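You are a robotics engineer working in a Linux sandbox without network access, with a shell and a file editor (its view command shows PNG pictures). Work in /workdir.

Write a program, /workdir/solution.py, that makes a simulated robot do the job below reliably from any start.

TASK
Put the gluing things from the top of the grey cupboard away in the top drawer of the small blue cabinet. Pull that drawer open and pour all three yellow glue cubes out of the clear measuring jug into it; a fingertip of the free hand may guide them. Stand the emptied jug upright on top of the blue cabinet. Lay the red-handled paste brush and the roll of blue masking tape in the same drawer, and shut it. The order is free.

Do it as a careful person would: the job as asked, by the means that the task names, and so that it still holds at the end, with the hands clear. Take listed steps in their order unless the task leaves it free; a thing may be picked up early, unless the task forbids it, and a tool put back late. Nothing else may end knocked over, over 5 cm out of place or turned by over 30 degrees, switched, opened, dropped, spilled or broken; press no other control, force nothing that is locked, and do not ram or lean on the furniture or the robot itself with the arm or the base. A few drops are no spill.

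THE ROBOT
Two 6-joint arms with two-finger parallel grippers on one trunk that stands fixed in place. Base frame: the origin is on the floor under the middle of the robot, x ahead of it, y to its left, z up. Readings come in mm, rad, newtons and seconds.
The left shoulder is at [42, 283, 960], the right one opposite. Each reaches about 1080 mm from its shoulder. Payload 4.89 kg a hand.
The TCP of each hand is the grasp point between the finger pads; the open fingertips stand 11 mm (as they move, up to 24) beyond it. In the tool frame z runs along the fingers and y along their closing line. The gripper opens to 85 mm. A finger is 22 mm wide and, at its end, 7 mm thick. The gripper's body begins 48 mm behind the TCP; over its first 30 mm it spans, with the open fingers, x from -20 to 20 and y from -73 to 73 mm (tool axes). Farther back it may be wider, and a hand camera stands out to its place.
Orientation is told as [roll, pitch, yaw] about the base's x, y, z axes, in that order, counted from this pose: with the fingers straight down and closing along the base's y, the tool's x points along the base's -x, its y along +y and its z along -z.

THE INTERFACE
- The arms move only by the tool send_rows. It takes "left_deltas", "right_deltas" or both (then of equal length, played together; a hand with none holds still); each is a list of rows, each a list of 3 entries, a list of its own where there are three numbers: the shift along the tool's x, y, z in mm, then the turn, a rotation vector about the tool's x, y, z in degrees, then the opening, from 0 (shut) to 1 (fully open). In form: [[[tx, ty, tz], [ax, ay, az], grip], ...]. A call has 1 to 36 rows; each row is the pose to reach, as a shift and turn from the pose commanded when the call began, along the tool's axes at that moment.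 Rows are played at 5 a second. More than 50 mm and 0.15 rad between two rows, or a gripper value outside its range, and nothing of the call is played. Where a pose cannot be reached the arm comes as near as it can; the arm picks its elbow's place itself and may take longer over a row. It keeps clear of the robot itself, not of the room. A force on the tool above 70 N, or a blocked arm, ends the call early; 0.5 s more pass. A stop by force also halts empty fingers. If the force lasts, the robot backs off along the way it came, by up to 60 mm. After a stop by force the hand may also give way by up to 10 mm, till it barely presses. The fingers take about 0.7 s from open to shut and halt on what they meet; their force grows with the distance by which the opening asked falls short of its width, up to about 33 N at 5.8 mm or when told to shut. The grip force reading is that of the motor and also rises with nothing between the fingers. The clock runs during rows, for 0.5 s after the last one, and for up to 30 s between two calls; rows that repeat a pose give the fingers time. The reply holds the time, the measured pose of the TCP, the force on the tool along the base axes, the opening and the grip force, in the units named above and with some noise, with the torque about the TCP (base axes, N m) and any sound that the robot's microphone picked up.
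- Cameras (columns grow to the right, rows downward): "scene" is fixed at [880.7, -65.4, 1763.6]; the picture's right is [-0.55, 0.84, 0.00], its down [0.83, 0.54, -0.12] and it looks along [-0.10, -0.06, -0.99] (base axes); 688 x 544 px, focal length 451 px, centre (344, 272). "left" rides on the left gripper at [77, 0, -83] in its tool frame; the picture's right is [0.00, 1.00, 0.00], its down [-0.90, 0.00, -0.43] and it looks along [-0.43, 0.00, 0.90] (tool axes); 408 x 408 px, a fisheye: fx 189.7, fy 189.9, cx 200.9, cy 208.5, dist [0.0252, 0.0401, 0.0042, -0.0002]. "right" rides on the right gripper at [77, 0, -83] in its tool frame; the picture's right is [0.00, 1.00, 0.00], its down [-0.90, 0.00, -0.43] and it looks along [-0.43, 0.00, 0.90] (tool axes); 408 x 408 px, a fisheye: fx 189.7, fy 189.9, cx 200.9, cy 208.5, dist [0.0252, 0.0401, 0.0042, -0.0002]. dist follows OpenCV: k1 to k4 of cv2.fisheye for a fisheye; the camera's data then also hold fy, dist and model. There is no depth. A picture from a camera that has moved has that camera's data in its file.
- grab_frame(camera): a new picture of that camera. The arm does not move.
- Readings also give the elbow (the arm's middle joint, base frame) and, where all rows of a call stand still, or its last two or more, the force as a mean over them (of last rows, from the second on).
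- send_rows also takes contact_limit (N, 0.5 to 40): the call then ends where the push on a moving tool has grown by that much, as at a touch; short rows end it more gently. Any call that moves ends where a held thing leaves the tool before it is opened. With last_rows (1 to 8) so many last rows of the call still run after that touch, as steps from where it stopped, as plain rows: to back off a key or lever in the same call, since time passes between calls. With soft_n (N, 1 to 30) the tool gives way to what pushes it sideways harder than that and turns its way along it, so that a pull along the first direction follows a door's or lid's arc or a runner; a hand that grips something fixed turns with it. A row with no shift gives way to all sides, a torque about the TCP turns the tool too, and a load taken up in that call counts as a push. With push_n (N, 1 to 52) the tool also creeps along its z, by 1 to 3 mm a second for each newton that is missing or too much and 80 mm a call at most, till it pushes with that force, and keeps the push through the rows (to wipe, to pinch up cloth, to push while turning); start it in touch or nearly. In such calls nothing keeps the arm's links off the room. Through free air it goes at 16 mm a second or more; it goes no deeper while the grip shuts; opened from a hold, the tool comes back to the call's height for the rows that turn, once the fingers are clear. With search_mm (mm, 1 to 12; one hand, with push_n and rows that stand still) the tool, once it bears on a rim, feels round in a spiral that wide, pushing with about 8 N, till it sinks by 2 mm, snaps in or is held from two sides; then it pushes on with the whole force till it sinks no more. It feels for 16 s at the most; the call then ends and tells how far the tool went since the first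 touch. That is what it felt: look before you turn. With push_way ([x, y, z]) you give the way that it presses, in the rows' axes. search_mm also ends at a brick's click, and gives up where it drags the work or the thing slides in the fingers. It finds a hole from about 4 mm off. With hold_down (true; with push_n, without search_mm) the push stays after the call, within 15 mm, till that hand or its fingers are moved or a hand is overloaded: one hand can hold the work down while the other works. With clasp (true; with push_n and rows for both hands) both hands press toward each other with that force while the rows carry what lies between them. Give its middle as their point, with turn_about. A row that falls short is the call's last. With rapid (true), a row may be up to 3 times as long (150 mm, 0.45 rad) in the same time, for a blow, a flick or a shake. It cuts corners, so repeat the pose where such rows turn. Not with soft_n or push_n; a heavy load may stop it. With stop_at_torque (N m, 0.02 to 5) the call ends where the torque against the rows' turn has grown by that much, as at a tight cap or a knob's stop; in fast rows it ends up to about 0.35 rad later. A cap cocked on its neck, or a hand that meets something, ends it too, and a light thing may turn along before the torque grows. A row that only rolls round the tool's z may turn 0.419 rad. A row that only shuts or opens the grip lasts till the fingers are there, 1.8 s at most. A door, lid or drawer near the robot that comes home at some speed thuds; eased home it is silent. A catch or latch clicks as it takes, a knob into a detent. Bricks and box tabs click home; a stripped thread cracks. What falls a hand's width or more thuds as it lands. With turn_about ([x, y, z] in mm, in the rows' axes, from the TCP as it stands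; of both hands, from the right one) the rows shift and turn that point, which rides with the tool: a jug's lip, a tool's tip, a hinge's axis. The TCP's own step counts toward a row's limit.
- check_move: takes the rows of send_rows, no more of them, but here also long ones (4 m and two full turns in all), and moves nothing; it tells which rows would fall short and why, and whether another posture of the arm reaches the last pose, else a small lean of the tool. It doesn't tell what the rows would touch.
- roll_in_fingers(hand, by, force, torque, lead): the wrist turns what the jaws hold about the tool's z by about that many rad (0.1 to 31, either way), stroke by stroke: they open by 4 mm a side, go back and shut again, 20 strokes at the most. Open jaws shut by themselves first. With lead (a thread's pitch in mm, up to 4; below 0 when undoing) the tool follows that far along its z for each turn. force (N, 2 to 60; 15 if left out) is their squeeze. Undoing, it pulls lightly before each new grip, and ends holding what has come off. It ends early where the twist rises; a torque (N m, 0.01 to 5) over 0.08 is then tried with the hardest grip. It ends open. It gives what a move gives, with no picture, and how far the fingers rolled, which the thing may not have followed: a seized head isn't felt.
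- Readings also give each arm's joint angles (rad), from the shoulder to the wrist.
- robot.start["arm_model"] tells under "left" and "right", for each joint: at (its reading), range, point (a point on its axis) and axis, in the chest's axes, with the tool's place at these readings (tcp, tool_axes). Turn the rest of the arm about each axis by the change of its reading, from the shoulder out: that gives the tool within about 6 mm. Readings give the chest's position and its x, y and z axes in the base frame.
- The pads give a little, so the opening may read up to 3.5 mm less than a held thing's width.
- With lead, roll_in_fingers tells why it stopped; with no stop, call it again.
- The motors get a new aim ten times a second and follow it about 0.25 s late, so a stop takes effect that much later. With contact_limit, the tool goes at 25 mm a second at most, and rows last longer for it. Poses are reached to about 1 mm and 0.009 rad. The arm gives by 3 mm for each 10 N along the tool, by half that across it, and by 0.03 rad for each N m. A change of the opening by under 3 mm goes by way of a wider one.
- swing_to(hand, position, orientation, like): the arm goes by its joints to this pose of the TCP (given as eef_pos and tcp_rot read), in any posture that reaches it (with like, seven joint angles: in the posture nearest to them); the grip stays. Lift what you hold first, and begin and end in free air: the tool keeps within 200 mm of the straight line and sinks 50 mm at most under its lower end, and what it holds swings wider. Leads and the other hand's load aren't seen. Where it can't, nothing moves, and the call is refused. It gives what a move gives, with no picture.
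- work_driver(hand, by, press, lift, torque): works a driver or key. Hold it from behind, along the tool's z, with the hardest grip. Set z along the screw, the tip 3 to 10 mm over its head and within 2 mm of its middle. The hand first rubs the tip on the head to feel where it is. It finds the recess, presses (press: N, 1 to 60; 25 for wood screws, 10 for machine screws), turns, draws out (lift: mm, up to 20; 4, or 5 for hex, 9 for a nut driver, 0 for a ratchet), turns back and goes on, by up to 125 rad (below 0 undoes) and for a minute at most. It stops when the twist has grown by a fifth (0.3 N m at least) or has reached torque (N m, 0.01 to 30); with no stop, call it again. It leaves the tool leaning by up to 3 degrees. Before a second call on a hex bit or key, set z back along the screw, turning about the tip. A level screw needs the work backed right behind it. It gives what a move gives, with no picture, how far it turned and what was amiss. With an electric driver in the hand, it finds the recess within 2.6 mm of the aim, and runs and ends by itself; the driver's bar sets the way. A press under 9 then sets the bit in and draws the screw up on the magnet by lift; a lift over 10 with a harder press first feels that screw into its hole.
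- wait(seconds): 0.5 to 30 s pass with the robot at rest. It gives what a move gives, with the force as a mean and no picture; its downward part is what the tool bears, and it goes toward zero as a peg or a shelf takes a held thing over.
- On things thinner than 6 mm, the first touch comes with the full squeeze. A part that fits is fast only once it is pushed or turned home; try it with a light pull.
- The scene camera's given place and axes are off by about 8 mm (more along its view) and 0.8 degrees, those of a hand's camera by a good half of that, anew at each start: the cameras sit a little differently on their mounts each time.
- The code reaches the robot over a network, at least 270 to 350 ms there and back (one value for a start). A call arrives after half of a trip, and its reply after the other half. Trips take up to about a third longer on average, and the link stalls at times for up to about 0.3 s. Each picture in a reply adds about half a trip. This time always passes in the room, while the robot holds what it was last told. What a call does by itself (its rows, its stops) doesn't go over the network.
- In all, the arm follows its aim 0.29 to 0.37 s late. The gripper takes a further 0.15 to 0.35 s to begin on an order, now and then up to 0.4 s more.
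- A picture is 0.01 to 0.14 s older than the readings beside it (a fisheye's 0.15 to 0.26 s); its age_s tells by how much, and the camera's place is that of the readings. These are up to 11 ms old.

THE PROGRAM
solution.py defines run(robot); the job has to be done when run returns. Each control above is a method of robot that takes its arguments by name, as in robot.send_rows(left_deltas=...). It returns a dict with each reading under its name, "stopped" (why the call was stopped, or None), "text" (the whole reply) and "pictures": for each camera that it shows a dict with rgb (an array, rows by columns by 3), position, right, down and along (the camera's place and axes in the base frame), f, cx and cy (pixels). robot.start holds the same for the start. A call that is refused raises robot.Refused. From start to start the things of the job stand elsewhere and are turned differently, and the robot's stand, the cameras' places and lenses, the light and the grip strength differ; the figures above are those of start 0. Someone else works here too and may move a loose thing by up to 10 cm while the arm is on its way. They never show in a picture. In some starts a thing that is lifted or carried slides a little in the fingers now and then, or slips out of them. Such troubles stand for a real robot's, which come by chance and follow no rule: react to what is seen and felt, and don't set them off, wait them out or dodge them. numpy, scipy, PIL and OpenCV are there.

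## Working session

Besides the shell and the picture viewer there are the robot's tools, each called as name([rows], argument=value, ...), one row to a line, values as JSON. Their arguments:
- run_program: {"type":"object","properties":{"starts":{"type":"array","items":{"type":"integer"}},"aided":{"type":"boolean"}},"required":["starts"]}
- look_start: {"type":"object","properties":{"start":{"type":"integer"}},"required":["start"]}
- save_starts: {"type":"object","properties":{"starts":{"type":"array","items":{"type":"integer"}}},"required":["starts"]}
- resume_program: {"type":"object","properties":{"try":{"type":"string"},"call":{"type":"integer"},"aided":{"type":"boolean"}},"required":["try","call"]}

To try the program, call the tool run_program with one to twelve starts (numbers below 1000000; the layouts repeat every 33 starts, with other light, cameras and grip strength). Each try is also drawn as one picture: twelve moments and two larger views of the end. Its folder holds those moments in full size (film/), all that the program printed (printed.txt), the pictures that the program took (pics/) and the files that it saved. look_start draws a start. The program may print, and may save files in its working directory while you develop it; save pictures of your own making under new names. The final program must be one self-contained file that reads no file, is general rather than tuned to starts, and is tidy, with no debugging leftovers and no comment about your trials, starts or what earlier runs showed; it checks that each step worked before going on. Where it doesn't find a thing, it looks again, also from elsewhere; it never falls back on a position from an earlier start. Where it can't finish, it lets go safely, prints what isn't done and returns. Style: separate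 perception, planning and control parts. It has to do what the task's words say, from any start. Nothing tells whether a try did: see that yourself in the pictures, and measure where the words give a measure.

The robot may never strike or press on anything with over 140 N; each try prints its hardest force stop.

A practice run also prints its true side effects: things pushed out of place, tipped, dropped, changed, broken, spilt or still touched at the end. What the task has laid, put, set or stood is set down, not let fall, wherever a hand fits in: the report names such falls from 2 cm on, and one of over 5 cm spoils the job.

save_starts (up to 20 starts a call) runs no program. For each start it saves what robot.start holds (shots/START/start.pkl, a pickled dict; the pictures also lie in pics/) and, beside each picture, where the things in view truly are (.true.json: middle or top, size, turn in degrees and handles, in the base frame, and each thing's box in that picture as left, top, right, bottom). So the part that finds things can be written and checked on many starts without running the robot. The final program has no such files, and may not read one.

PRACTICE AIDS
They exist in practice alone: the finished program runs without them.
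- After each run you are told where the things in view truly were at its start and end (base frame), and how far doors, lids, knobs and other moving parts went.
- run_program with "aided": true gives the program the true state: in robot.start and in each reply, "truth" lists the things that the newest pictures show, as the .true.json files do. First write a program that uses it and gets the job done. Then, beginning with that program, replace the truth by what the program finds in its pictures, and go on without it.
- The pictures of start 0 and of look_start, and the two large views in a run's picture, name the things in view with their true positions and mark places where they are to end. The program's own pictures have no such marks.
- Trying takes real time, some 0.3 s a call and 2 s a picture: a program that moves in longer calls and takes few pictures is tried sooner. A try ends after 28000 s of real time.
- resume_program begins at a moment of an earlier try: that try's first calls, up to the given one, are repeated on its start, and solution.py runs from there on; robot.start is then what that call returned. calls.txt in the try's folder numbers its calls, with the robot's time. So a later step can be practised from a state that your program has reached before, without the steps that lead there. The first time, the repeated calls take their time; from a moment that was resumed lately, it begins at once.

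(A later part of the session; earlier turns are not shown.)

```bash
cd /workdir && sed -n 360,700p src/c_planning.py
```

```text
def straight_back(tool):
    """The way of an empty hand back along its fingers."""
    return tool @ shift(0, 0, span(-15, -STANDOFF, 22))


def pinches(anchors, tip_height, width, leans, skews):
    """Pinches from above at anchor poses (closing along y), with the fingertips at this height; and their costs."""
    index, flip, lean, skew = grid(range(len(anchors)), (0, math.pi), np.array(leans) * DEG, np.array(skews) * DEG).T
    anchors = anchors[index.astype(int)]
    attitude = turn("z", flip) @ turn("y", lean) @ turn("x", skew) @ FINGERS_DOWN
    corners = grid([-PAD_HALF_WIDTH, PAD_HALF_WIDTH], [-width / 2 - 7, width / 2 + 7], [fingertip(width)])
    tcp_height = tip_height - transform(attitude, corners)[..., 2].min(-1)
    back = (tcp_height - anchors[:, 2, 3]) / -attitude[:, 2, 2]
    return anchors @ attitude @ shift(0, 0, -back), np.abs(lean) / (30 * DEG) + np.abs(skew) / (12 * DEG)


def strap_pinches():
    """Pinches across the jug's handle from its side, rolled to make up for the jug's sag; and their costs."""
    side, pitch, roll = grid((1, -1), np.array([3, 12, 22]) * DEG, (0, math.pi)).T
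    holds = (shift(STRAP_X, 0, 104) @ turn("y", -2 * DEG) @ turn("z", side * math.pi / 2)
             @ turn("y", pitch - math.pi / 2) @ FINGERS_DOWN @ turn("z", roll) @ shift(0, 0, -10))
    return holds, pitch / (30 * DEG)


LEANS = (0, 12, -12, 24, -24, 35, -35, 45, -45, 52, -52)
TAPE_TURNS = turn("z", np.arange(0, 360, 18) * DEG)
TAPE_WALL = Grasps("tape", *pinches(shift([0], (TAPE_RADIUS + TAPE_HOLE_RADIUS) / 2, 13), 3, 18, LEANS, (0, 10, -10)),
                   approach_width=48, width=18, release_width=32, width_tolerance=8, landing_force=6)
BRUSH_FERRULE = Grasps("brush", *pinches(shift([34], 0, 10), 3, 50, LEANS, (0, 5, -5)),
                       approach_width=78, width=50, release_width=62, width_tolerance=8, landing_force=6)
JUG_STRAP = Grasps("jug", *strap_pinches(), approach_width=28, width=STRAP_THICKNESS, release_width=28,
                   width_tolerance=5, landing_force=3, from_above=False)
JUG_RIM = Grasps("jug", *pinches(turn("z", np.array([0, 25, -25, 180, 155, 205]) * DEG) @ shift(0, 58, 132),
                                 114, 3, (0, 15, -15, 30, -30), [0]),
                 approach_width=36, width=5, release_width=26, width_tolerance=3.5, landing_force=3)
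FOR_RELAY = {"tape": TAPE_WALL, "brush": BRUSH_FERRULE, "jug": JUG_RIM}


@dataclass
class Goals:
    """Poses at which a thing may be set down, with their costs; crowded ones may lie on other things."""
    poses: np.ndarray
    costs: np.ndarray
    hover: float = HOVER
    crowded: bool = False


@dataclass
class Grip:
    """One hand's way of holding a thing: the posture of its wrist and the tool's pose in the thing's frame."""
    hand: str
    wrist: int
    grasps: Grasps
    hold: np.ndarray


@dataclass
class Transfer:
    """A grip, the pose of the thing for which it is meant, and what the whole way to the goal costs."""
    grip: Grip
    thing: np.ndarray
    cost: float


@dataclass
class Stroke:
    """How one hand slides the drawer: its poses on the way, and the drawer's opening at each."""
    hand: str
    wrist: int
    poses: np.ndarray
    openings: np.ndarray


POUR_TILTS = np.array([0, 30, 60, 80, 95, 108, 150]) * DEG
POUR_LIP_HEIGHTS = DRAWER_FLOOR + np.array([284, 259, 199, 139, 79, 40, 40])


def pouring_poses(spots, tilts):
    """Poses of the jug at these tilts; a spot lies under its lip and points the way it pours."""
    heights = np.interp(tilts, POUR_TILTS, POUR_LIP_HEIGHTS) - DRAWER_FLOOR
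    return spots @ shift(0, 0, heights) @ turn("y", tilts) @ shift(-JUG_LIP, 0, -JUG_HEIGHT)


def pouring_tilts(final):
    return np.concatenate([span(0, 90 * DEG, 4.5 * DEG)[:-1], span(90 * DEG, final, 1.5 * DEG)])


class Planner:
    """Chooses hands, grasps, goals and paths for the layout and the arms' present postures."""

    def __init__(self, arms, layout, joints):
        self.arms, self.layout, self.joints = arms, layout, joints
        self.failed_grips = []

    def space(self, hand, width, boxes, grip=None, other_parked=False):
        other = self.arms[other_hand(hand)]
        joints = other.parked if other_parked else self.joints(other.hand)
        spheres = np.concatenate([*other.spheres(joints), moved_balls(other.poses(joints), HAND_HULL)])
        return Space(self.arms[hand], boxes, spheres, width, grip)

    def _travel(self, hand, poses, wrist):
        return np.abs(self.arms[hand].solve(poses, wrist)[0] - self.joints(hand)) @ JOINT_WEIGHTS

    def view(self, target, eye, wide):
        """Hand and joint angles for a picture of target from about eye; its rows are to run along wide."""
        offsets = (0, 60, -60, 130, -130, 220, -220, 330, -330)
        *offsets, roll = grid(offsets, offsets, (0, 70), np.arange(0, 360, 20) * DEG).T
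        eyes = eye + np.column_stack(offsets)
        sight = unit(target - eyes)
        poses = (shift(*eyes.T) @ turn("z", np.arctan2(sight[:, 1], sight[:, 0]))
                 @ turn("y", np.arccos(sight[:, 2])) @ turn("z", roll) @ turn("y", 6 * DEG)
                 @ shift(*-np.array(CAMERA_IN_TOOL)))
        flaws = np.linalg.norm(offsets, axis=0) / 70 + 4 * (1 - np.abs(poses[:, :3, 1] @ wide))
        options = []
        for hand, wrist in itertools.product(HANDS, WRISTS):
            joints, strain = self.arms[hand].solve(poses, wrist)
            costs = flaws + strain + 0.4 * self._travel(hand, poses, wrist)
            order = np.argsort(costs)[:min(300, np.isfinite(costs).sum())]
            space = self.space(hand, FULL_OPENING, self.layout.obstacles(), other_parked=True)
            free = order[np.isfinite(space.strain(poses[order], wrist, TRANSIT_MARGIN + 10))]
            options += [(costs[k], hand, joints[k]) for k in free[:1]]
        if not options:
            raise Setback("there is no place to look from")
        return min(options, key=lambda option: option[0])[1:]

    def _pulling_poses(self, openings, attitudes):
        """Tool poses with the drawer's bar between the fingers."""
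        return self.layout.cabinet @ shift(BAR_X - openings, 0, BAR_Z) @ attitudes @ shift(0, 0, -12)

    def _pushing_poses(self, openings, attitudes):
        """Tool poses with the shut fingertips on the drawer's front, over its bar."""
        tips = attitudes @ shift(0, 0, -fingertip(0))
        corners = transform(tips, grid([-PAD_HALF_WIDTH, PAD_HALF_WIDTH], [-7, 7], [fingertip(0)]))
        return self.layout.cabinet @ shift(CABINET_FRONT - openings - corners[..., 0].max(-1), 0, PANEL_TOP - 18) @ tips

    def _stroke(self, first, last, poses_at, rolls, width):
        """The best way from one opening to another, or None. The hand stands up as the drawer comes out."""
        boxes = self.layout.furniture() + [box for box in self.layout.loose() if box[0][2, 3] > DRAWER_RIM]
        openings, options = span(first, last, 12), []
        for steepest, skew, roll in grid((55, 68, 80, 90), (0, 15, -15, 30, -30), rolls):
            pitch = np.interp(openings, (30, 240), (55, steepest))
            poses = poses_at(openings, turn("y", (pitch - 90) * DEG) @ turn("x", skew * DEG)
                             @ turn("z", roll * DEG) @ FINGERS_DOWN)
            for hand, wrist in itertools.product(HANDS, WRISTS):
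                cost = (self.arms[hand].solve(poses, wrist)[1].max() + (steepest - 55) ** 2 / 600 + abs(skew) / 30
                        + 0.1 * self._travel(hand, poses[0], wrist))
                if np.isfinite(cost):
                    options.append((cost, Stroke(hand, wrist, poses, openings)))
        for _, stroke in sorted(options, key=lambda option: option[0]):
            poses = stroke.poses[openings > 7]
            whole = np.concatenate([straight_back(poses[0])[::-1], poses, straight_back(poses[-1])])
            if self.space(stroke.hand, width, boxes, other_parked=True).follows(whole, stroke.wrist, 4):
                return stroke
        return None

    def pull(self):
        """The way to pull the drawer as far out as the arms can."""
        for target in OPENINGS:
            stroke = self._stroke(self.layout.opening, target, self._pulling_poses, (90, -90), BAR_APPROACH_WIDTH)
            if stroke:
                return stroke
        raise Setback("the drawer's bar cannot be reached")

    def push(self):
        """The way to push the drawer shut."""
        stroke = self._stroke(self.layout.opening + RUN_UP, 0, self._pushing_poses, (0, 90, 180, -90), 0)
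        if stroke is None:
            raise Setback("the drawer's front cannot be reached")
        return stroke

    def _pick_strain(self, hand, wrist, grasps, tools):
        """Strain of coming to each of these tool poses and lifting from it."""
        space = self.space(hand, grasps.approach_width, self.layout.obstacles([grasps.name]), other_parked=True)
        stages = ((tools, CLOSE_MARGIN), (tools @ shift(0, 0, -STANDOFF), 15),
                  (tools @ shift(0, 0, -30), CLOSE_MARGIN), (shift(0, 0, LIFT) @ tools, CLOSE_MARGIN))
        strain = np.max([space.arm.solve(poses, wrist)[1] for poses, _ in stages], axis=0)
        for poses, margin in stages:
            usable = np.isfinite(strain)
            strain[usable] = np.maximum(strain[usable], space.strain(poses[usable], wrist, margin))
        return strain

    def _approaches(self, grip, thing):
        """Whether the hand can run in straight to take the thing at this pose."""
        space = self.space(grip.hand, grip.grasps.approach_width, self.layout.obstacles([grip.grasps.name]),
                           other_parked=True)
        return space.follows(thing @ grip.hold @ shift(0, 0, span(-STANDOFF, 0, 22)), grip.wrist)

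    def _picks(self, grasps, things):
        """For each grip that can take the thing at one of these poses: (cost, grip, best pose), cheapest first."""
        options, tools = [], (things @ grasps.holds[:, None]).reshape(-1, 4, 4)
        for hand, wrist in itertools.product(HANDS, WRISTS):
            costs = 2 * self._pick_strain(hand, wrist, grasps, tools) + 0.05 * self._travel(hand, tools, wrist)
            for hold, row in zip(grasps.holds, costs.reshape(-1, len(things)) + grasps.costs[:, None]):
                if np.isfinite(row.min()):
                    failures = sum(grip.hand == hand and np.allclose(grip.hold, hold) for grip in self.failed_grips)
                    options.append((row.min() + 0.3 * failures ** 3, Grip(hand, wrist, grasps, hold),
                                    things[np.argmin(row)]))
        return sorted(options, key=lambda option: option[0])

    def placement(self, grip, start, goals, other_parked=False):
        """The cheapest goal to which the thing can be carried from start, as (cost, goal, path); or None."""
        grasps, tools = grip.grasps, goals.poses @ grip.hold
        costs = (goals.costs + 2 * self.arms[grip.hand].solve(tools, grip.wrist)[1]
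                 + 0.1 * np.abs(yaw_of(tools @ inverse(start))))
        order = np.argsort(costs)[:min(1500, np.isfinite(costs).sum())]
        boxes = self.layout.obstacles([grasps.name], contents=not goals.crowded)
        order = order[box_clearance(moved_balls(tools[order], hand_spheres(grasps.release_width)), boxes)
                      >= CLOSE_MARGIN][:100]
        empty = self.space(grip.hand, grasps.release_width, boxes, other_parked=other_parked)
        loaded = self.space(grip.hand, grasps.width, self.layout.obstacles([grasps.name]), grip, other_parked)
        for k in order[np.isfinite(empty.strain(tools[order], grip.wrist))][:4]:
            if empty.follows(grasps.leaving(tools[k]), grip.wrist):
                path = loaded.carry(start, shift(0, 0, goals.hover) @ tools[k], grip.wrist)
                if path is not None:
                    return costs[k], goals.poses[k], path
        return None

    def pouring(self, grip, start, other_parked=False):
        """The best spot to pour at, as (cost, spot, path from start to the upright pose there); or None."""
        spots, costs = self._pouring_spots()
        space = self.space(grip.hand, STRAP_THICKNESS, self.layout.obstacles(["jug"]), grip, other_parked)
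        key_poses = pouring_poses(spots[:, None], np.array([0, 80 * DEG, 108 * DEG, FULL_TILT])) @ grip.hold
        costs = costs + 2 * space.arm.solve(key_poses, grip.wrist)[1].max(-1)
        order = np.argsort(costs)[:np.isfinite(costs).sum()]
        for column in (3, 2, 0):
            order = order[np.isfinite(space.strain(key_poses[order, column], grip.wrist, 10))]
        for k in order[:6]:
            poses = pouring_poses(spots[k], pouring_tilts(FULL_TILT)) @ grip.hold
            if space.follows(poses, grip.wrist, 8):
                path = space.carry(start, poses[0], grip.wrist)
                if path is not None:
                    return costs[k], spots[k], path
        return None

    def _pouring_spots(self):
        """Spots with room for the cubes to run out, best those that gather them at one end."""
        floor = self.layout.drawer_floor
        low, high = np.array([floor.xs[0], floor.ys[0]]), np.array([CABINET_FRONT, floor.ys[1]])
        x, y, yaw = grid(span(low[0] + 55, high[0] - 55, 20), span(low[1] + 55, high[1] - 55, 22),
                         np.arange(0, 360, 15) * DEG).T
        lips, ways = np.column_stack([x, y]), np.column_stack([np.cos(yaw), np.sin(yaw)]) + 1e-9
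        run = np.maximum((low - lips) / ways, (high - lips) / ways).min(-1)
        rests = np.clip(lips + 100 * ways, low + 20, high - 20)
        costs = np.maximum(125 - run, 0) / 25 + 1.5 - np.abs(rests[:, 0] - (low[0] + high[0]) / 2) / 90
        costs += 0.4 - np.abs(rests[:, 1]) / 200
        return (self.layout.cabinet @ level(x, y, DRAWER_FLOOR, yaw))[run > 95], costs[run > 95]

    def _delivery_cost(self, grip, thing, goals, pour):
        """What it costs to bring the thing from this pose to a goal, pouring on the way if asked."""
        start, cost = shift(0, 0, LIFT) @ thing @ grip.hold, 0.0
        if pour:
            pouring = self.pouring(grip, start, True)
            if pouring is None:
                return math.inf
            cost, start = pouring[0], pouring[2][-1]
        placement = self.placement(grip, start, goals, True)
        return cost + placement[0] if placement else math.inf

    def transfer(self, grasps, goals, pour=False):
        """The best way to take a thing and bring it to one of the goals; or None."""
        thing, best = self.layout.things[grasps.name], Transfer(None, None, math.inf)
        things = thing @ TAPE_TURNS if grasps is TAPE_WALL else thing[None]
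        for cost, grip, pose in self._picks(grasps, things)[:TRIED_GRIPS] if len(goals.poses) else ():
            if cost + goals.costs.min() > best.cost - 0.3:
                break
            if self._approaches(grip, pose):
                cost += self._delivery_cost(grip, pose, goals, pour)
                if cost < best.cost:
                    best = Transfer(grip, pose, cost)
        return best if best.grip else None

    def relay_goals(self, grasps, goals, pour=False):
        """Free places on the cupboard from which the thing can be brought to the goals."""
        area = self.layout.cupboard_top
        area.ys = (area.ys[1] - 480, area.ys[1])
        poses, room = self._places(grasps.name, area, 80, 45, range(0, 360, 15), self.layout.obstacles([grasps.name]))
        ends = transform(inverse(area.frame) @ poses, SHAPES[grasps.name].spheres[:, :3] * (grasps.name == "brush"))
        poses = poses[(room > 28) & (ends[..., 0].min(-1) > area.xs[0] + 20) & (ends[..., 1].max(-1) < area.ys[1] - 20)]
        costs = np.full(len(poses), np.inf)
        for k in np.argsort(grasps.costs, kind="stable")[:TRIED_GRIPS] if len(goals.poses) else ():
            for hand, wrist in itertools.product(HANDS, WRISTS):
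                if grasps.costs[k] + goals.costs.min() > costs.min() - 0.3:
                    continue
                picks = grasps.costs[k] + 2 * self._pick_strain(hand, wrist, grasps, poses @ grasps.holds[k])
                if picks.min() < costs.min():
                    grip = Grip(hand, wrist, grasps, grasps.holds[k])
                    costs = np.minimum(costs, picks + self._delivery_cost(grip, poses[np.argmin(picks)], goals, pour))
        return Goals(poses[np.isfinite(costs)], costs[np.isfinite(costs)])

    def _places(self, name, area, margin, step, yaws, boxes):
        """Poses of a thing on an area, and the room round it at each, the area itself left aside."""
        x, y, yaw = grid(span(area.xs[0] + margin, area.xs[1] - margin, step),
                         span(area.ys[0] + margin, area.ys[1] - margin, step), np.array(yaws) * DEG).T
        poses = area.frame @ level(x, y, area.z, yaw)
        standing = [box for box in boxes if box[0][2, 3] + box[2][2] > area.z + 1]
        return poses, box_clearance(moved_balls(poses, SHAPES[name].spheres), standing)

    def cabinet_goals(self):
        """Where the jug may stand on the cabinet: best in the middle."""
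        area = self.layout.cabinet_top
        poses, room = self._places("jug", area, 76, 25, range(0, 360, 12), self.layout.obstacles(["jug"]))
        costs = np.linalg.norm(place_of(inverse(area.frame) @ poses)[:, :2], axis=1) / 90
        return Goals(poses[room > 15], costs[room > 15])

    def drawer_goals(self, name, crowded=False):
        """Where a thing may lie in the open part of the drawer; the brush is to leave room for the tape."""
        area = self.layout.drawer_floor
        area.xs = (area.xs[0], CABINET_FRONT)
        yaws = [0] if name == "tape" else [side + yaw for side in (0, 180) for yaw in range(-42, 43, 6)]
        poses, room = self._places(name, area, TAPE_RADIUS + 5, 8, yaws, self.layout.obstacles([name]))
        walls = self._places(name, area, TAPE_RADIUS + 5, 8, yaws, self.layout.obstacles([name], contents=False))[1]
        usable = (walls if crowded else room) > 4
        poses, costs = poses[usable], np.maximum(14 - room[usable], 0) / 10
        hover = PANEL_TOP - DRAWER_FLOOR + HOVER
        if name == "tape":
            return Goals((poses[:, None] @ TAPE_TURNS).reshape(-1, 4, 4), np.repeat(costs, len(TAPE_TURNS)),
                         hover, crowded)
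        rolls, room = self._places("tape", area, TAPE_RADIUS + 8, 9, [0], self.layout.obstacles(["tape", name]))
        if (room > 6).any() and len(poses):
            rolls = balls(transform(inverse(poses), place_of(rolls[room > 6])), TAPE_RADIUS)
            left = box_clearance(rolls[:, None], [(np.eye(4), *box) for box in SHAPES[name].boxes])
            costs += np.clip(14 - left.reshape(len(poses), -1).max(-1), 0, 20) / 8
        return Goals(poses, costs, hover, crowded)

    def delivery(self, grasps, choices, pour=False, may_relay=True):
        """The next transfer toward the first choice of goals that can be reached, and that transfer's own goals."""
        for goals in choices:
            direct = self.transfer(grasps, goals, pour)
            if may_relay and (direct is None or direct.cost > RELAY_COST + 2):
                stations = self.relay_goals(grasps, goals, pour)
                relay = self.transfer(FOR_RELAY[grasps.name], stations)
                if relay and (direct is None or relay.cost + RELAY_COST < direct.cost):
                    return relay, stations
            if direct:
                return direct, goals
        raise Setback(f"no way to move the {grasps.name} was found")
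```

```bash
cd /workdir && cat src/d_control.py
```

```text
# ======================================================================
# Control
# ======================================================================

ROWS_PER_CALL = 36
ATTEMPTS = 6            # at each step of the job
OPEN_ENOUGH = OPENINGS[-1] - 15


class Body:
    """The robot's controls and readings, in terms of poses in the base frame."""

    def __init__(self, robot):
        self.robot, self.readings = robot, robot.start
        chest = np.array(robot.start["chest position"])
        self.arms = {hand: Arm(hand, robot.start["arm_model"][hand], chest) for hand in HANDS}
        self.asked_width = {hand: FULL_OPENING for hand in HANDS}

    def tool(self, hand):
        roll, pitch, yaw = self.readings[f"{hand}_tcp_rot"]
        return (shift(*self.readings[f"{hand}_eef_pos"])
                @ turn("z", yaw) @ turn("y", pitch) @ turn("x", roll) @ FINGERS_DOWN)

    def joints(self, hand):
        return np.array(self.readings[f"{hand}_joint angles"])[Arm.JOINTS]

    def width(self, hand):
        return self.readings[f"{hand}_grip_width"]

    def picture(self, camera):
        return self.robot.grab_frame(camera=camera)["pictures"][camera]

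    def _call(self, control, **arguments):
        try:
            self.readings = control(**arguments)
        except self.robot.Refused as refusal:
            raise Setback(f"a move was refused: {refusal}") from None
        return self.readings["stopped"]

    def _play(self, hand, poses, **options):
        """Runs the tool through poses; gives the reason if it was stopped on the way."""
        starts = [self.tool(hand), *poses[:-1]]
        poses = np.concatenate([straight(a, b, 45, 0.13) for a, b in zip(starts, poses)])
        for part in np.array_split(poses, math.ceil(len(poses) / (ROWS_PER_CALL - 1))):
            here = self.tool(hand)
            local = inverse(here) @ np.concatenate([straight(here, part[0], 48, 0.14), part[1:]])
            turns = np.degrees(Rotation.from_matrix(local[:, :3, :3]).as_rotvec())
            rows = [[place.tolist(), rotation.tolist(), self.asked_width[hand] / FULL_OPENING]
                    for place, rotation in zip(place_of(local), turns)]
            stopped = self._call(self.robot.send_rows, **{f"{hand}_deltas": rows}, **options)
            if stopped:
                return stopped
            if gap(self.tool(hand), part[-1])[0] > 15:
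                return "it fell short"
        return None

    def move(self, hand, poses):
        """A move through free air."""
        stopped = self._play(hand, poses)
        if stopped:
            raise Setback(f"the {hand} arm did not get there: {stopped}")

    def feel(self, hand, poses, force):
        """A slow move that ends at a touch of this force; tells whether it touched."""
        return bool(self._play(hand, poses, contact_limit=force))

    def grip(self, hand, width):
        """Sets the fingers' opening; gives the width that they came to."""
        self.asked_width[hand] = width
        self._play(hand, [self.tool(hand)])
        return self.width(hand)

    def travel(self, hand, path):
        """Follows joint angles: by rows where the tool's pose fixes them well, by short swings elsewhere."""
        arm = self.arms[hand]
        poses, wrists = arm.poses(path), np.sign(path[:, 4])
        regular = np.isfinite(np.where(wrists > 0, arm.solve(poses, 1)[1], arm.solve(poses, -1)[1]))
        by_rows = regular[:-1] & regular[1:] & (wrists[:-1] == wrists[1:])
        for rows, steps in itertools.groupby(range(1, len(path)), key=lambda step: by_rows[step - 1]):
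            steps = list(steps)
            if rows:
                self.move(hand, poses[steps])
            else:
                for part in np.array_split(steps, math.ceil(len(steps) / 8)):
                    self._swing(hand, path[part[-1]])
            if np.abs(self.joints(hand) - path[steps[-1]]).max() > 0.2:
                raise Setback(f"the {hand} arm took another posture")

    def _swing(self, hand, joints):
        pose = self.arms[hand].poses(joints)
        angles = Rotation.from_matrix((pose @ FINGERS_DOWN)[:3, :3]).as_euler("xyz")
        stopped = self._call(self.robot.swing_to, hand=hand, position=place_of(pose).tolist(),
                             orientation=angles.tolist(), like=np.insert(joints, 2, 0).tolist())
        if stopped:
            raise Setback(f"the {hand} arm did not get there: {stopped}")


def calibrate(body):
    """Finds the cabinet and the cameras' mounts; if it is not seen, the hands rise and spread for another look."""
    for _ in range(3):
        calibration, pictures = Calibration(), {name: body.picture(name) for name in Calibration.CAMERAS}
        for hand in HANDS:
            calibration.add_pads(hand, pictures[hand], body.tool(hand))
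        calibration.first_guess = find_cabinet([calibration.camera(*named) for named in pictures.items()])
        if calibration.first_guess is not None:
            for named in pictures.items():
                calibration.add_cabinet(*named)
            return calibration
        for hand, side in zip(HANDS, (1, -1)):
            body.move(hand, [shift(-30, 110 * side, 70) @ body.tool(hand)])
    raise Setback("the blue cabinet was not found")


class Job:
    """The steps of the job. Each may be called again after a setback, and checks its own outcome."""

    def __init__(self, body):
        self.body = body
        self.calibration = calibrate(body)
        self.layout = Layout(self.calibration.cabinet)
        self.layout.clutter = [(self.layout.cabinet, (CUPBOARD_X[0], CUPBOARD_Y[0], CUPBOARD_TOP),
                                (CUPBOARD_X[1], CUPBOARD_Y[1], CUPBOARD_TOP + JUG_HEIGHT))]
        self.planner = Planner(body.arms, self.layout, body.joints)
        self.held = None            # the grip in which a thing is held
        self.trail = []             # the tool's poses since that thing was lifted
        self.way_out = None         # the hand that is close to something, and its way back to free air
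        self.cubes_in_jug, self.cubes_in_drawer, self.pours = True, 0, 0

    # Moving about

    def _travel(self, hand, goal):
        if np.abs(self.body.joints(hand) - goal).max() > 0.03:
            space = self.planner.space(hand, self.body.asked_width[hand], self.layout.obstacles())
            path = space.route(self.body.joints(hand), goal)
            if path is None:
                raise Setback(f"no free way for the {hand} arm was found")
            self.body.travel(hand, path)

    def park(self, hand):
        self._travel(hand, self.body.arms[hand].parked)

    def go(self, hand, joints):
        """Brings one arm to a posture, with the other one out of its way."""
        self.park(other_hand(hand))
        self._travel(hand, joints)

    def _come_before(self, hand, wrist, tool, width):
        """Brings the hand, at this opening, to where it can run in straight to this pose."""
        self.go(hand, self.body.arms[hand].solve(tool @ shift(0, 0, -STANDOFF), wrist)[0])
        if self.body.asked_width[hand] != width:
            self.body.grip(hand, width)

    def _run_in(self, hand, poses, aim):
        """Feels its way through poses, close to things."""
        self.way_out = hand, straight_back
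        if self.body.feel(hand, poses, 4) and gap(self.body.tool(hand), poses[-1])[0] > 6:
            raise Setback(f"the hand touched something on its way to the {aim}")

    def _leave(self):
        if self.way_out:
            (hand, poses), self.way_out = self.way_out, None
            self.body.move(hand, poses(self.body.tool(hand)))

    # Looking

    def _look_at(self, target, eye, wide_axis):
        """A hand camera's picture of one place from another, both in the cabinet's frame."""
        target, eye = transform(self.layout.cabinet, [target, eye])
        hand, joints = self.planner.view(target, eye, transform(self.layout.cabinet, [wide_axis])[0]
                                         - place_of(self.layout.cabinet))
        self.go(hand, joints)
        picture = self.body.picture(hand)
        self.calibration.add_cabinet(hand, picture)
        self.layout.cabinet = self.calibration.cabinet
        return self.calibration.camera(hand, picture)

    def _note(self, camera, area, names):
        """Updates the layout with the things that a picture shows on an area; gives the names of those seen."""
        found = {name: FINDERS[name](camera, area) for name in names}
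        found = {name: pose for name, pose in found.items() if pose is not None}
        self.layout.things.update(found)
        return set(found)

    def survey_cupboard(self, along=0.5, also=()):
        y = CUPBOARD_Y[1] + along * (CUPBOARD_Y[0] - CUPBOARD_Y[1])
        camera = self._look_at((0, y, CUPBOARD_TOP), (-90, y, CUPBOARD_TOP + 420), (0, 1, 0))
        seen = self._note(camera, self.layout.cupboard_top, {"brush", "tape", *also})
        self.layout.clutter = find_clutter(camera, self.layout.cupboard_top.inner(15), self.layout.things)
        return seen

    def survey_drawer(self, height=380):
        front = CABINET_FRONT - self.layout.opening
        camera = self._look_at((front + 170, 0, DRAWER_FLOOR), (front + 60, 0, DRAWER_FLOOR + height), (1, 0, 0))
        self.layout.opening = find_opening(camera, self.layout.cabinet)
        self.layout.cubes, cubes = find_cubes(camera, self.layout.drawer_floor)
        self.cubes_in_drawer = max(cubes, self.cubes_in_drawer)
        return self._note(camera, self.layout.drawer_floor, ("brush", "tape"))

    def survey_cabinet(self, x=-140):
        camera = self._look_at((0, 0, CABINET_TOP), (x, 30, CABINET_TOP + 420), (1, 0, 0))
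        seen = self._note(camera, self.layout.cabinet_top, FINDERS)
        if "jug" in seen:
            self.cubes_in_jug = find_cubes(camera, Area.about(self.layout.things["jug"], 55))[1] > 0
        return seen

    def _survey_front(self):
        camera = self._look_at((-120, 0, CABINET_TOP), (-170, 0, CABINET_TOP + 330), (1, 0, 0))
        self.layout.opening = find_opening(camera, self.layout.cabinet)

    def locate(self, name):
        """Looks for a thing where it was last seen, then on every surface and from several places."""
        surveys = [(self.layout.cupboard_top, lambda: self.survey_cupboard(also=[name])),
                   (self.layout.drawer_floor, self.survey_drawer), (self.layout.cabinet_top, self.survey_cabinet)]
        surveys.sort(key=lambda survey: not self.lies_on(name, survey[0]))
        looks = [survey for _, survey in surveys] + [
            lambda: self.survey_cupboard(0.2, [name]), lambda: self.survey_cupboard(0.75, [name]),
            lambda: self.survey_drawer(250), lambda: self.survey_cabinet(-20)]
        if not any(name in look() for look in looks):
            raise Setback(f"the {name} was not found")

    def _inspect_jug(self):
        """Looks at the jug from nearby, from one side after another, till it is clear where its handle points."""
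        guess, cameras = self.layout.things["jug"], []
        middle = place_of(inverse(self.layout.cabinet) @ guess) + (0, 0, JUG_HEIGHT / 2)
        for azimuth in np.array([180, 235, 125]) * DEG:
            cos, sin = math.cos(azimuth), math.sin(azimuth)
            cameras.append(self._look_at(middle, middle + (220 * cos, 220 * sin, 170), (-sin, cos, 0)))
            pose = fit_jug(cameras[-2:], guess, np.arange(0, 360, 4) * DEG)
            if pose is not None:
                self.layout.things["jug"] = pose
                return
        raise Setback("the jug's handle was not made out")

    def lies_on(self, name, area):
        return name in self.layout.things and area.contains(self.layout.things[name])

    # The drawer

    def _note_opening(self, stroke):
        """Works out the drawer's opening from where the hand stopped."""
        offsets = place_of(stroke.poses - self.body.tool(stroke.hand)) @ self.layout.cabinet[:3, 0]
        nearest = np.argmin(np.abs(offsets))
        self.layout.opening = max(0.0, stroke.openings[nearest] + offsets[nearest])

    def open_drawer(self):
        if self.layout.opening < OPEN_ENOUGH:
            self._survey_front()
        if self.layout.opening < OPEN_ENOUGH:
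            stroke = self.planner.pull()
            self._come_before(stroke.hand, stroke.wrist, stroke.poses[0], BAR_APPROACH_WIDTH)
            self._run_in(stroke.hand, stroke.poses[:1], "drawer's bar")
            if abs(self.body.grip(stroke.hand, 0) - BAR_THICKNESS) > 4:
                raise Setback("the drawer's bar was missed")
            self.body.grip(stroke.hand, BAR_THICKNESS + 4)
            self.body.feel(stroke.hand, stroke.poses[1:], 25)
            self._note_opening(stroke)
            self._leave()
        self.survey_drawer()
        if self.layout.opening < OPEN_ENOUGH:
            raise Setback("the drawer did not come open")

    def shut_drawer(self):
        stroke = self.planner.push()
        self._come_before(stroke.hand, stroke.wrist, stroke.poses[0], 0)
        self._run_in(stroke.hand, stroke.poses[:1], "drawer's front")
        if not self.body.feel(stroke.hand, stroke.poses[:-1], 15):
            beyond = shift(*10 * self.layout.cabinet[:3, 0]) @ stroke.poses[-1]
            self.body.feel(stroke.hand, straight(self.body.tool(stroke.hand), beyond, 2), 8)
        self._note_opening(stroke)
        felt = self.layout.opening
        self._leave()
        self._survey_front()
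        self.layout.opening = max(felt, self.layout.opening)
        if self.layout.opening > 6:
            raise Setback("the drawer is not shut")

    # Things

    def _holds(self):
        grasps = self.held.grasps
        return abs(self.body.width(self.held.hand) - grasps.width) <= grasps.width_tolerance

    def _check_hold(self):
        if not self._holds():
            raise Setback(f"the {self.held.grasps.name} is not rightly in the fingers")

    def _track(self, grip, thing):
        """The thing's pose from a new picture close to it."""
        name = grip.grasps.name
        pose = find_again(name, self.calibration.camera(grip.hand, self.body.picture(grip.hand)), thing)
        if pose is not None and name == "tape":
            pose = shift(*place_of(pose - thing)) @ thing
        if pose is None or gap(pose, thing)[0] > 14 or gap(pose, thing)[1] > 10 * DEG:
            raise Setback(f"the {name} is no longer where it was")
        return pose

    def _take(self, transfer):
        """Comes to a thing, keeping it in sight, grips it and lifts it."""
        grip, body = transfer.grip, self.body
        hand, grasps, tool = grip.hand, grip.grasps, transfer.thing @ grip.hold
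        self._come_before(hand, grip.wrist, tool, grasps.approach_width)
        for distance in (60, 28, 0):
            thing = self._track(grip, transfer.thing)
            if distance:
                tool = thing @ grip.hold
            aligned = tool @ shift(0, 0, place_of(inverse(tool) @ body.tool(hand))[2])
            self._run_in(hand, [aligned, *straight(aligned, tool @ shift(0, 0, -distance), 5)], grasps.name)
        body.grip(hand, 0)
        self.held, self.trail, self.way_out = grip, [], (hand, grasps.leaving)
        self._check_hold()
        self._carry(straight(tool, shift(0, 0, LIFT) @ tool, 12))

    def _carry(self, poses):
        self.trail.extend(poses)
        self.body.move(self.held.hand, poses)
        self._check_hold()

    def _lower(self, depth):
        """Lowers what is held till it meets a support; gives how far it went."""
        hand = self.held.hand
        start = self.body.tool(hand)
        if not self.body.feel(hand, straight(start, shift(0, 0, -depth) @ start, 3), self.held.grasps.landing_force):
            raise Setback(f"the {self.held.grasps.name} met no support")
        return start[2, 3] - self.body.tool(hand)[2, 3]

    def _let_go(self):
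        grip, self.held = self.held, None
        self.body.grip(grip.hand, grip.grasps.release_width)
        self._leave()

    def _set_down(self, goals):
        grip, name = self.held, self.held.grasps.name
        placement = self.planner.placement(grip, self.body.tool(grip.hand), goals)
        if placement is None:
            raise Setback(f"no way to set the {name} down was found")
        _, goal, path = placement
        self._carry(path)
        height = goals.hover - self._lower(goals.hover + 14)
        self._check_hold()
        if height > 45:
            raise Setback(f"the {name} caught on something on its way down")
        self.layout.things[name] = goal
        self._let_go()

    def _pour(self):
        """Tips the jug over the drawer and rights it again; from the second time on, it is shaken too."""
        grip, body = self.held, self.body
        pouring = self.planner.pouring(grip, body.tool(grip.hand))
        if pouring is None:
            raise Setback("no way to pour was found")
        _, spot, path = pouring
        self._carry(path)
        upright, tilts = len(self.trail), pouring_tilts(FULL_TILT)
        poses = pouring_poses(spot, tilts) @ grip.hold
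        self._carry(poses[tilts < 80 * DEG])
        self.trail.extend(poses[tilts >= 80 * DEG])
        body.feel(grip.hand, poses[tilts >= 80 * DEG], 10)
        self._check_hold()
        reached = nearest_pose(poses, body.tool(grip.hand))
        shaking = [poses[max(reached - 5, 0)], poses[reached]] * 4 if self.pours else []
        body.move(grip.hand, [poses[reached]] * 5 + shaking + list(poses[reached::-3]) + [poses[0]])
        self._check_hold()
        self.trail, self.pours = self.trail[:upright], self.pours + 1

    def _deliver(self, grasps, choices, pour=False):
        """Brings a thing to one of the goals, by way of another place on the cupboard if need be."""
        for may_relay in (True, True, False):
            if grasps is JUG_STRAP:
                self._inspect_jug()
            transfer, goals = self.planner.delivery(grasps, choices, pour, may_relay)
            last_leg = any(goals is choice for choice in choices)
            try:
                self._take(transfer)
                if pour and last_leg:
                    self._pour()
                self._set_down(goals)
            except Setback:
                self.planner.failed_grips.append(transfer.grip)
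                raise
            self.locate(grasps.name)
            if last_leg:
                return

    def empty_jug(self):
        self.locate("jug")
        if self.cubes_in_jug or not self.lies_on("jug", self.layout.cabinet_top):
            self._deliver(JUG_STRAP, [self.planner.cabinet_goals()], pour=self.cubes_in_jug)
        if self.cubes_in_jug or not self.lies_on("jug", self.layout.cabinet_top):
            raise Setback("the jug does not stand empty on the cabinet")
        self.survey_drawer()

    def lay_in_drawer(self, grasps):
        name = grasps.name
        self.locate(name)
        if not self.lies_on(name, self.layout.drawer_floor):
            self._deliver(grasps, [self.planner.drawer_goals(name, crowded) for crowded in (False, True)])
        if not self.lies_on(name, self.layout.drawer_floor):
            raise Setback(f"the {name} is not in the drawer")

    def recover(self):
        """Puts what is held back where it was taken, lets go, and draws the hand back into free air."""
        if self.held and self.trail and self._holds():
            trail, self.trail = self.trail, []
            self.body.move(self.held.hand, trail[nearest_pose(trail, self.body.tool(self.held.hand))::-1])
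        if self.held and self._holds():
            self._lower(LIFT + 14)
        if self.held:
            self._let_go()
        elif self.way_out and self.body.width(self.way_out[0]) > self.body.asked_width[self.way_out[0]] + 2:
            self.body.grip(self.way_out[0], BAR_APPROACH_WIDTH)
        self._leave()


def attempt(job, step):
    """Tries a step until it works out; tells whether it did."""
    for _ in range(ATTEMPTS):
        try:
            job.recover()
            step()
            return True
        except Setback as setback:
            print(f"Setback: {setback}.")
    return False


def run(robot):
    try:
        job = Job(Body(robot))
    except Setback as setback:
        print(f"Nothing is done: {setback}.")
        return
    steps = {"opening the drawer": job.open_drawer,
             "pouring the cubes and standing the jug on the cabinet": job.empty_jug,
             "laying the brush in the drawer": lambda: job.lay_in_drawer(BRUSH_FERRULE),
             "laying the tape in the drawer": lambda: job.lay_in_drawer(TAPE_WALL),
             "shutting the drawer": job.shut_drawer,
             "drawing the arms back": lambda: [job.park(hand) for hand in HANDS]}
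    undone = [text for text, step in steps.items() if not attempt(job, step)]
    print("Not done: " + "; ".join(undone) + "." if undone else "The job is done.")
```

```bash
cd /workdir && cat dev/t_plan.py; echo ------; cat dev/t_perc.py; echo ------; cat dev/lib.py; echo -----; cat dev/t_cal.py
```

```text
import sys,glob,pickle,json,time; sys.path.insert(0,'dev')
from t_perc import *
exec(open('src/c_planning.py').read())
for i in map(int,sys.argv[1:]):
    d=pickle.load(open(f'shots/{i%100}/start.pkl','rb')); T=truth(i%100); t0=time.time(); rng=np.random.default_rng(i)
    arms={h:Arm(h,d['arm_model'][h],np.array(d['chest position'])) for h in HANDS}
    L=Layout(T['cab'],things={k:T[k] for k in('jug','tape','brush')}); P=Planner(arms,L,lambda h:arms[h].parked)
    if i>=100:
        for k in L.things:
            for _ in range(100):
                a=rng.uniform(0,7); p=shift(100*math.cos(a),100*math.sin(a))@L.things[k]@turn('z',rng.uniform(-.5,.5))
                st=[b for b in L.obstacles([k]) if b[0][2,3]+b[2][2]>801]
                if L.cupboard_top.contains(p,70) and box_clearance(moved_balls(p[None],SHAPES[k].spheres),st)[0]>10: L.things[k]=p; break
    s=P.stroke((300,280,260,240)); L.opening=s.opening
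    o=f"{i} drw {s.hand[0]}{s.wrist:+d} {s.opening} {time.time()-t0:.0f}s"
    for G in (JUG_STRAP,BRUSH_FERRULE,TAPE_WALL):
        name=G.name; t0=time.time(); o+=f" | {name}"
        for leg in range(3):
            ch=[P.cabinet_goals()] if name=='jug' else [P.drawer_goals(name,c) for c in (False,True)]
            try: t,goals=P.delivery(G,ch,name=='jug',leg<2)
            except Setback as x: o+=' NONE'; break
            final=any(goals is c for c in ch); g=t.grip; start=shift(0,0,LIFT)@t.thing@g.hold
            o+=f" {g.hand[0]}{g.wrist:+d} c{t.cost:.1f} l{math.degrees(math.acos(-g.hold[2,2])):.0f}"
            if final and name=='jug':
                _,spot,path=P.pouring(g,start); start=path[-1]; f=L.drawer_floor; e=inverse(L.cabinet)@spot; o+=f" pour({e[0,3]:.0f},{e[1,3]:.0f},{yaw_of(e)/DEG:.0f})"
            _,goal,path=P.placement(g,start,goals); L.things[name]=goal; e=inverse(L.cabinet)@goal
            o+=f" ({e[0,3]:.0f},{e[1,3]:.0f},{yaw_of(e)/DEG:.0f})"+(' CROWDED' if goals.crowded else '')
            if final and name=='jug':
                for k in range(3):
                    c=(inverse(L.cabinet)@spot@shift(rng.uniform(60,140),(k-1)*36))[:2,3]
                    L.cubes.append((L.cabinet@shift(np.clip(c[0],f.xs[0]+18,f.xs[1]),np.clip(c[1],-82,82),DRAWER_FLOOR),(-19,-19,0),(19,19,32)))
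            if final: break
            o+=' >'
        o+=f" {time.time()-t0:.0f}s"
    print(o,flush=True)
------
import sys,glob,pickle,json,time; sys.path.insert(0,'dev')
exec(open('src/a_head.py').read()+open('src/b_perception.py').read())
def tool(d,h):
    T=np.eye(4); T[:3,:3]=Rotation.from_euler('xyz',d[h+'_tcp_rot']).as_matrix(); T[:3,3]=d[h+'_eef_pos']; return T@FINGERS_DOWN
def truth(i):
    T={}
    for c in ('scene','left','right'):
        for t in json.load(open(f'shots/{i}/pics/000_{c}.true.json'))['things']: T.setdefault(t['name'],t)
    c=T['drawer cabinet top']; o={'cab':level(*c['top'][:2],0,(c['yaw']+90)*DEG)}
    for k,n in (('tape','masking tape'),('brush','paste brush'),('jug','measuring jug')):
        t=T[n]; o[k]=level(*t['centre'][:2],800,t['yaw']*DEG)
    o['jug']=o['jug']@turn('z',math.pi)@shift(15.5,0,0)
    return o
def err(p,t,yaw=True):
    if p is None: return 'None'
    e=inverse(t)@p; return f"({e[0,3]:5.1f},{e[1,3]:5.1f}"+(f",{yaw_of(e)/DEG:5.1f})" if yaw else ")")
if __name__=='__main__':
  for i in sorted(int(p.split('/')[1]) for p in glob.glob('shots/*')):
    d=pickle.load(open(f'shots/{i}/start.pkl','rb')); T=truth(i); t0=time.time()
    off={h:hand_camera_offset(d['pictures'][h],tool(d,h)) for h in HANDS}; t1=time.time()
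    cs=[Camera(d['pictures']['scene'])]+[Camera(d['pictures'][h],off[h]) for h in HANDS]
    p=find_cabinet(cs); t2=time.time()
    p2,v=refine_cabinet(cs[1:],p)
    a=Area(T['cab'],(-230,215),CUPBOARD_Y,800)
    print(i,off['left'].round(1),off['right'].round(1),'cab',err(p,T['cab']),err(p2,T['cab']),round(v,2),'tape',err(find_tape(cs[0],a),T['tape'],0),err(find_tape(cs[2],a),T['tape'],0),'brush',err(find_brush(cs[0],a),T['brush']),err(find_brush(cs[2],a),T['brush']),f'{t1-t0:.1f} {t2-t1:.1f} {time.time()-t2:.1f}')
------
import sys,glob,pickle,json,time,os
exec(open('/workdir/src/a_head.py').read()+open('/workdir/src/b_perception.py').read()+open('/workdir/src/c_planning.py').read())
np.set_printoptions(precision=2,suppress=True,linewidth=200)
_w=open('/workdir/dev/wrap.py').read(); exec(_w[_w.index('def _truth'):_w.index('def _who')])
def tool(d,h):
    T=np.eye(4); T[:3,:3]=Rotation.from_euler('xyz',d[h+'_tcp_rot']).as_matrix(); T[:3,3]=d[h+'_eef_pos']; return T@FINGERS_DOWN
def load(f):
    d=pickle.load(open(f,'rb')); d['T']=_truth(d['truth']); d['f']=f; return d
def looks(pattern,who=''):
    for f in sorted(glob.glob(f'/workdir/runs/{pattern}/l*.pkl')):
        d=load(f)
        if who in d['who']: yield d
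def sheet(ims,cols,out='/workdir/dev/m.png'):
    h=max(i.shape[0] for i in ims); w=max(i.shape[1] for i in ims); rows=-(-len(ims)//cols)
    S=np.zeros((rows*h,cols*w,3),np.uint8)
    for k,i in enumerate(ims):
        if i.ndim==2: i=np.repeat(np.clip(i*255,0,255).astype(np.uint8)[...,None],3,2)
        S[k//cols*h:k//cols*h+i.shape[0],k%cols*w:k%cols*w+i.shape[1]]=i
    cv2.imwrite(out,S[:,:,::-1])
def draw(cam,pts=None,scale=1,label='',gain=1,crop=None,color=(255,255,0)):
    im=cv2.resize(np.clip(cam.rgb*gain,0,255).astype(np.uint8),None,fx=scale,fy=scale,interpolation=cv2.INTER_CUBIC)
    if pts is not None:
        for u,v in (cam.project(pts)+0.5)*scale-0.5:
            if 0<=u<im.shape[1]-1 and 0<=v<im.shape[0]-1: im[int(round(v)),int(round(u))]=color
    if crop: im=im[int(crop[1]*scale):int(crop[3]*scale),int(crop[0]*scale):int(crop[2]*scale)].copy()
    cv2.putText(im,label,(3,12),0,0.42,(255,255,0),1); return im
def cam(d):
    if 'mount' in d: return Camera(d['pic'],d['mount'])
    return Camera(d['pic'],pickle.load(open(os.path.dirname(d['f'])+'/cal.pk','rb'))[Calibration.CAMERAS.index(d['cam'])])
def rect(c,pose,xs,ys,z,res=0.5,gain=1,label=''):
    x,y=np.arange(*xs,res),np.arange(*ys,res); P=transform(pose,grid(x,y,[z])).reshape(len(x),len(y),3)
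    im=np.clip(cv2.remap(c.rgb,c.project(P).astype(np.float32),None,cv2.INTER_CUBIC)*gain,0,255).astype(np.uint8)
    im=np.ascontiguousarray(im.transpose(1,0,2)[::-1]); cv2.putText(im,label,(3,12),0,0.42,(255,255,0),1); return im
def replay(run,verbose=False):
    """yields (look, camera, calibration) with the calibration as it would be then"""
    L=list(looks(run)); cal=Calibration(); cab=[d['T']['cab'] for d in L if 'cab' in d['T']][0]
    for d in L[1:3]: cal.add_pads(d['cam'],d['pic'],tool(d['last'],d['cam']))
    cal.first_guess=find_cabinet([cal.camera(d['cam'],d['pic']) for d in L[:3]])
    for d in L:
        t=time.time()
        if 'track' not in d['who'] and 'hand' not in d['who']:
            n=len(cal.sightings); cal.add_cabinet(d['cam'],d['pic'])
            if verbose and len(cal.sightings)>n: print('  ',d['f'][-8:-4],d['cam'],len(cal.sightings[-1].points),_err(cal.cabinet,cab),f'{time.time()-t:.1f}s',end=';')
        yield d,cal.camera(d['cam'],d['pic']),cal
if __name__=='__main__':
    ds=[load(f'/workdir/runs/{sys.argv[1]}/l{int(n):03d}.pkl') for n in sys.argv[3:]]
    sheet([draw(Camera(d['pic']),label=d['f'][-8:-4]+d['who'][4:25]) for d in ds],int(sys.argv[2]))
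-----
exec(open('/workdir/dev/lib.py').read().split("if __name__")[0])
for r in sys.argv[1:]:
    print(r); out=[]
    for d,c,cal in replay(r,True):
        T=d['T']
        if 'cupboard' in d['who'] or 'drawer' in d['who'] or 'track' in d['who']:
            for n in('tape','brush'):
                if n in T:
                    p=FINDERS[n](c,Area(T[n]@turn('z',-yaw_of(T[n])),(-130,130),(-130,130),0))
                    if p is not None: e=place_of(p-T[n]); out.append(f"{d['who'][5:16]}:{n[0]}({e[0]:.1f},{e[1]:.1f})")
    print('\n  ',cal.values[:,:3].ravel(),cal.values[:,3:].ravel()/DEG); print('  ',' '.join(out))
```

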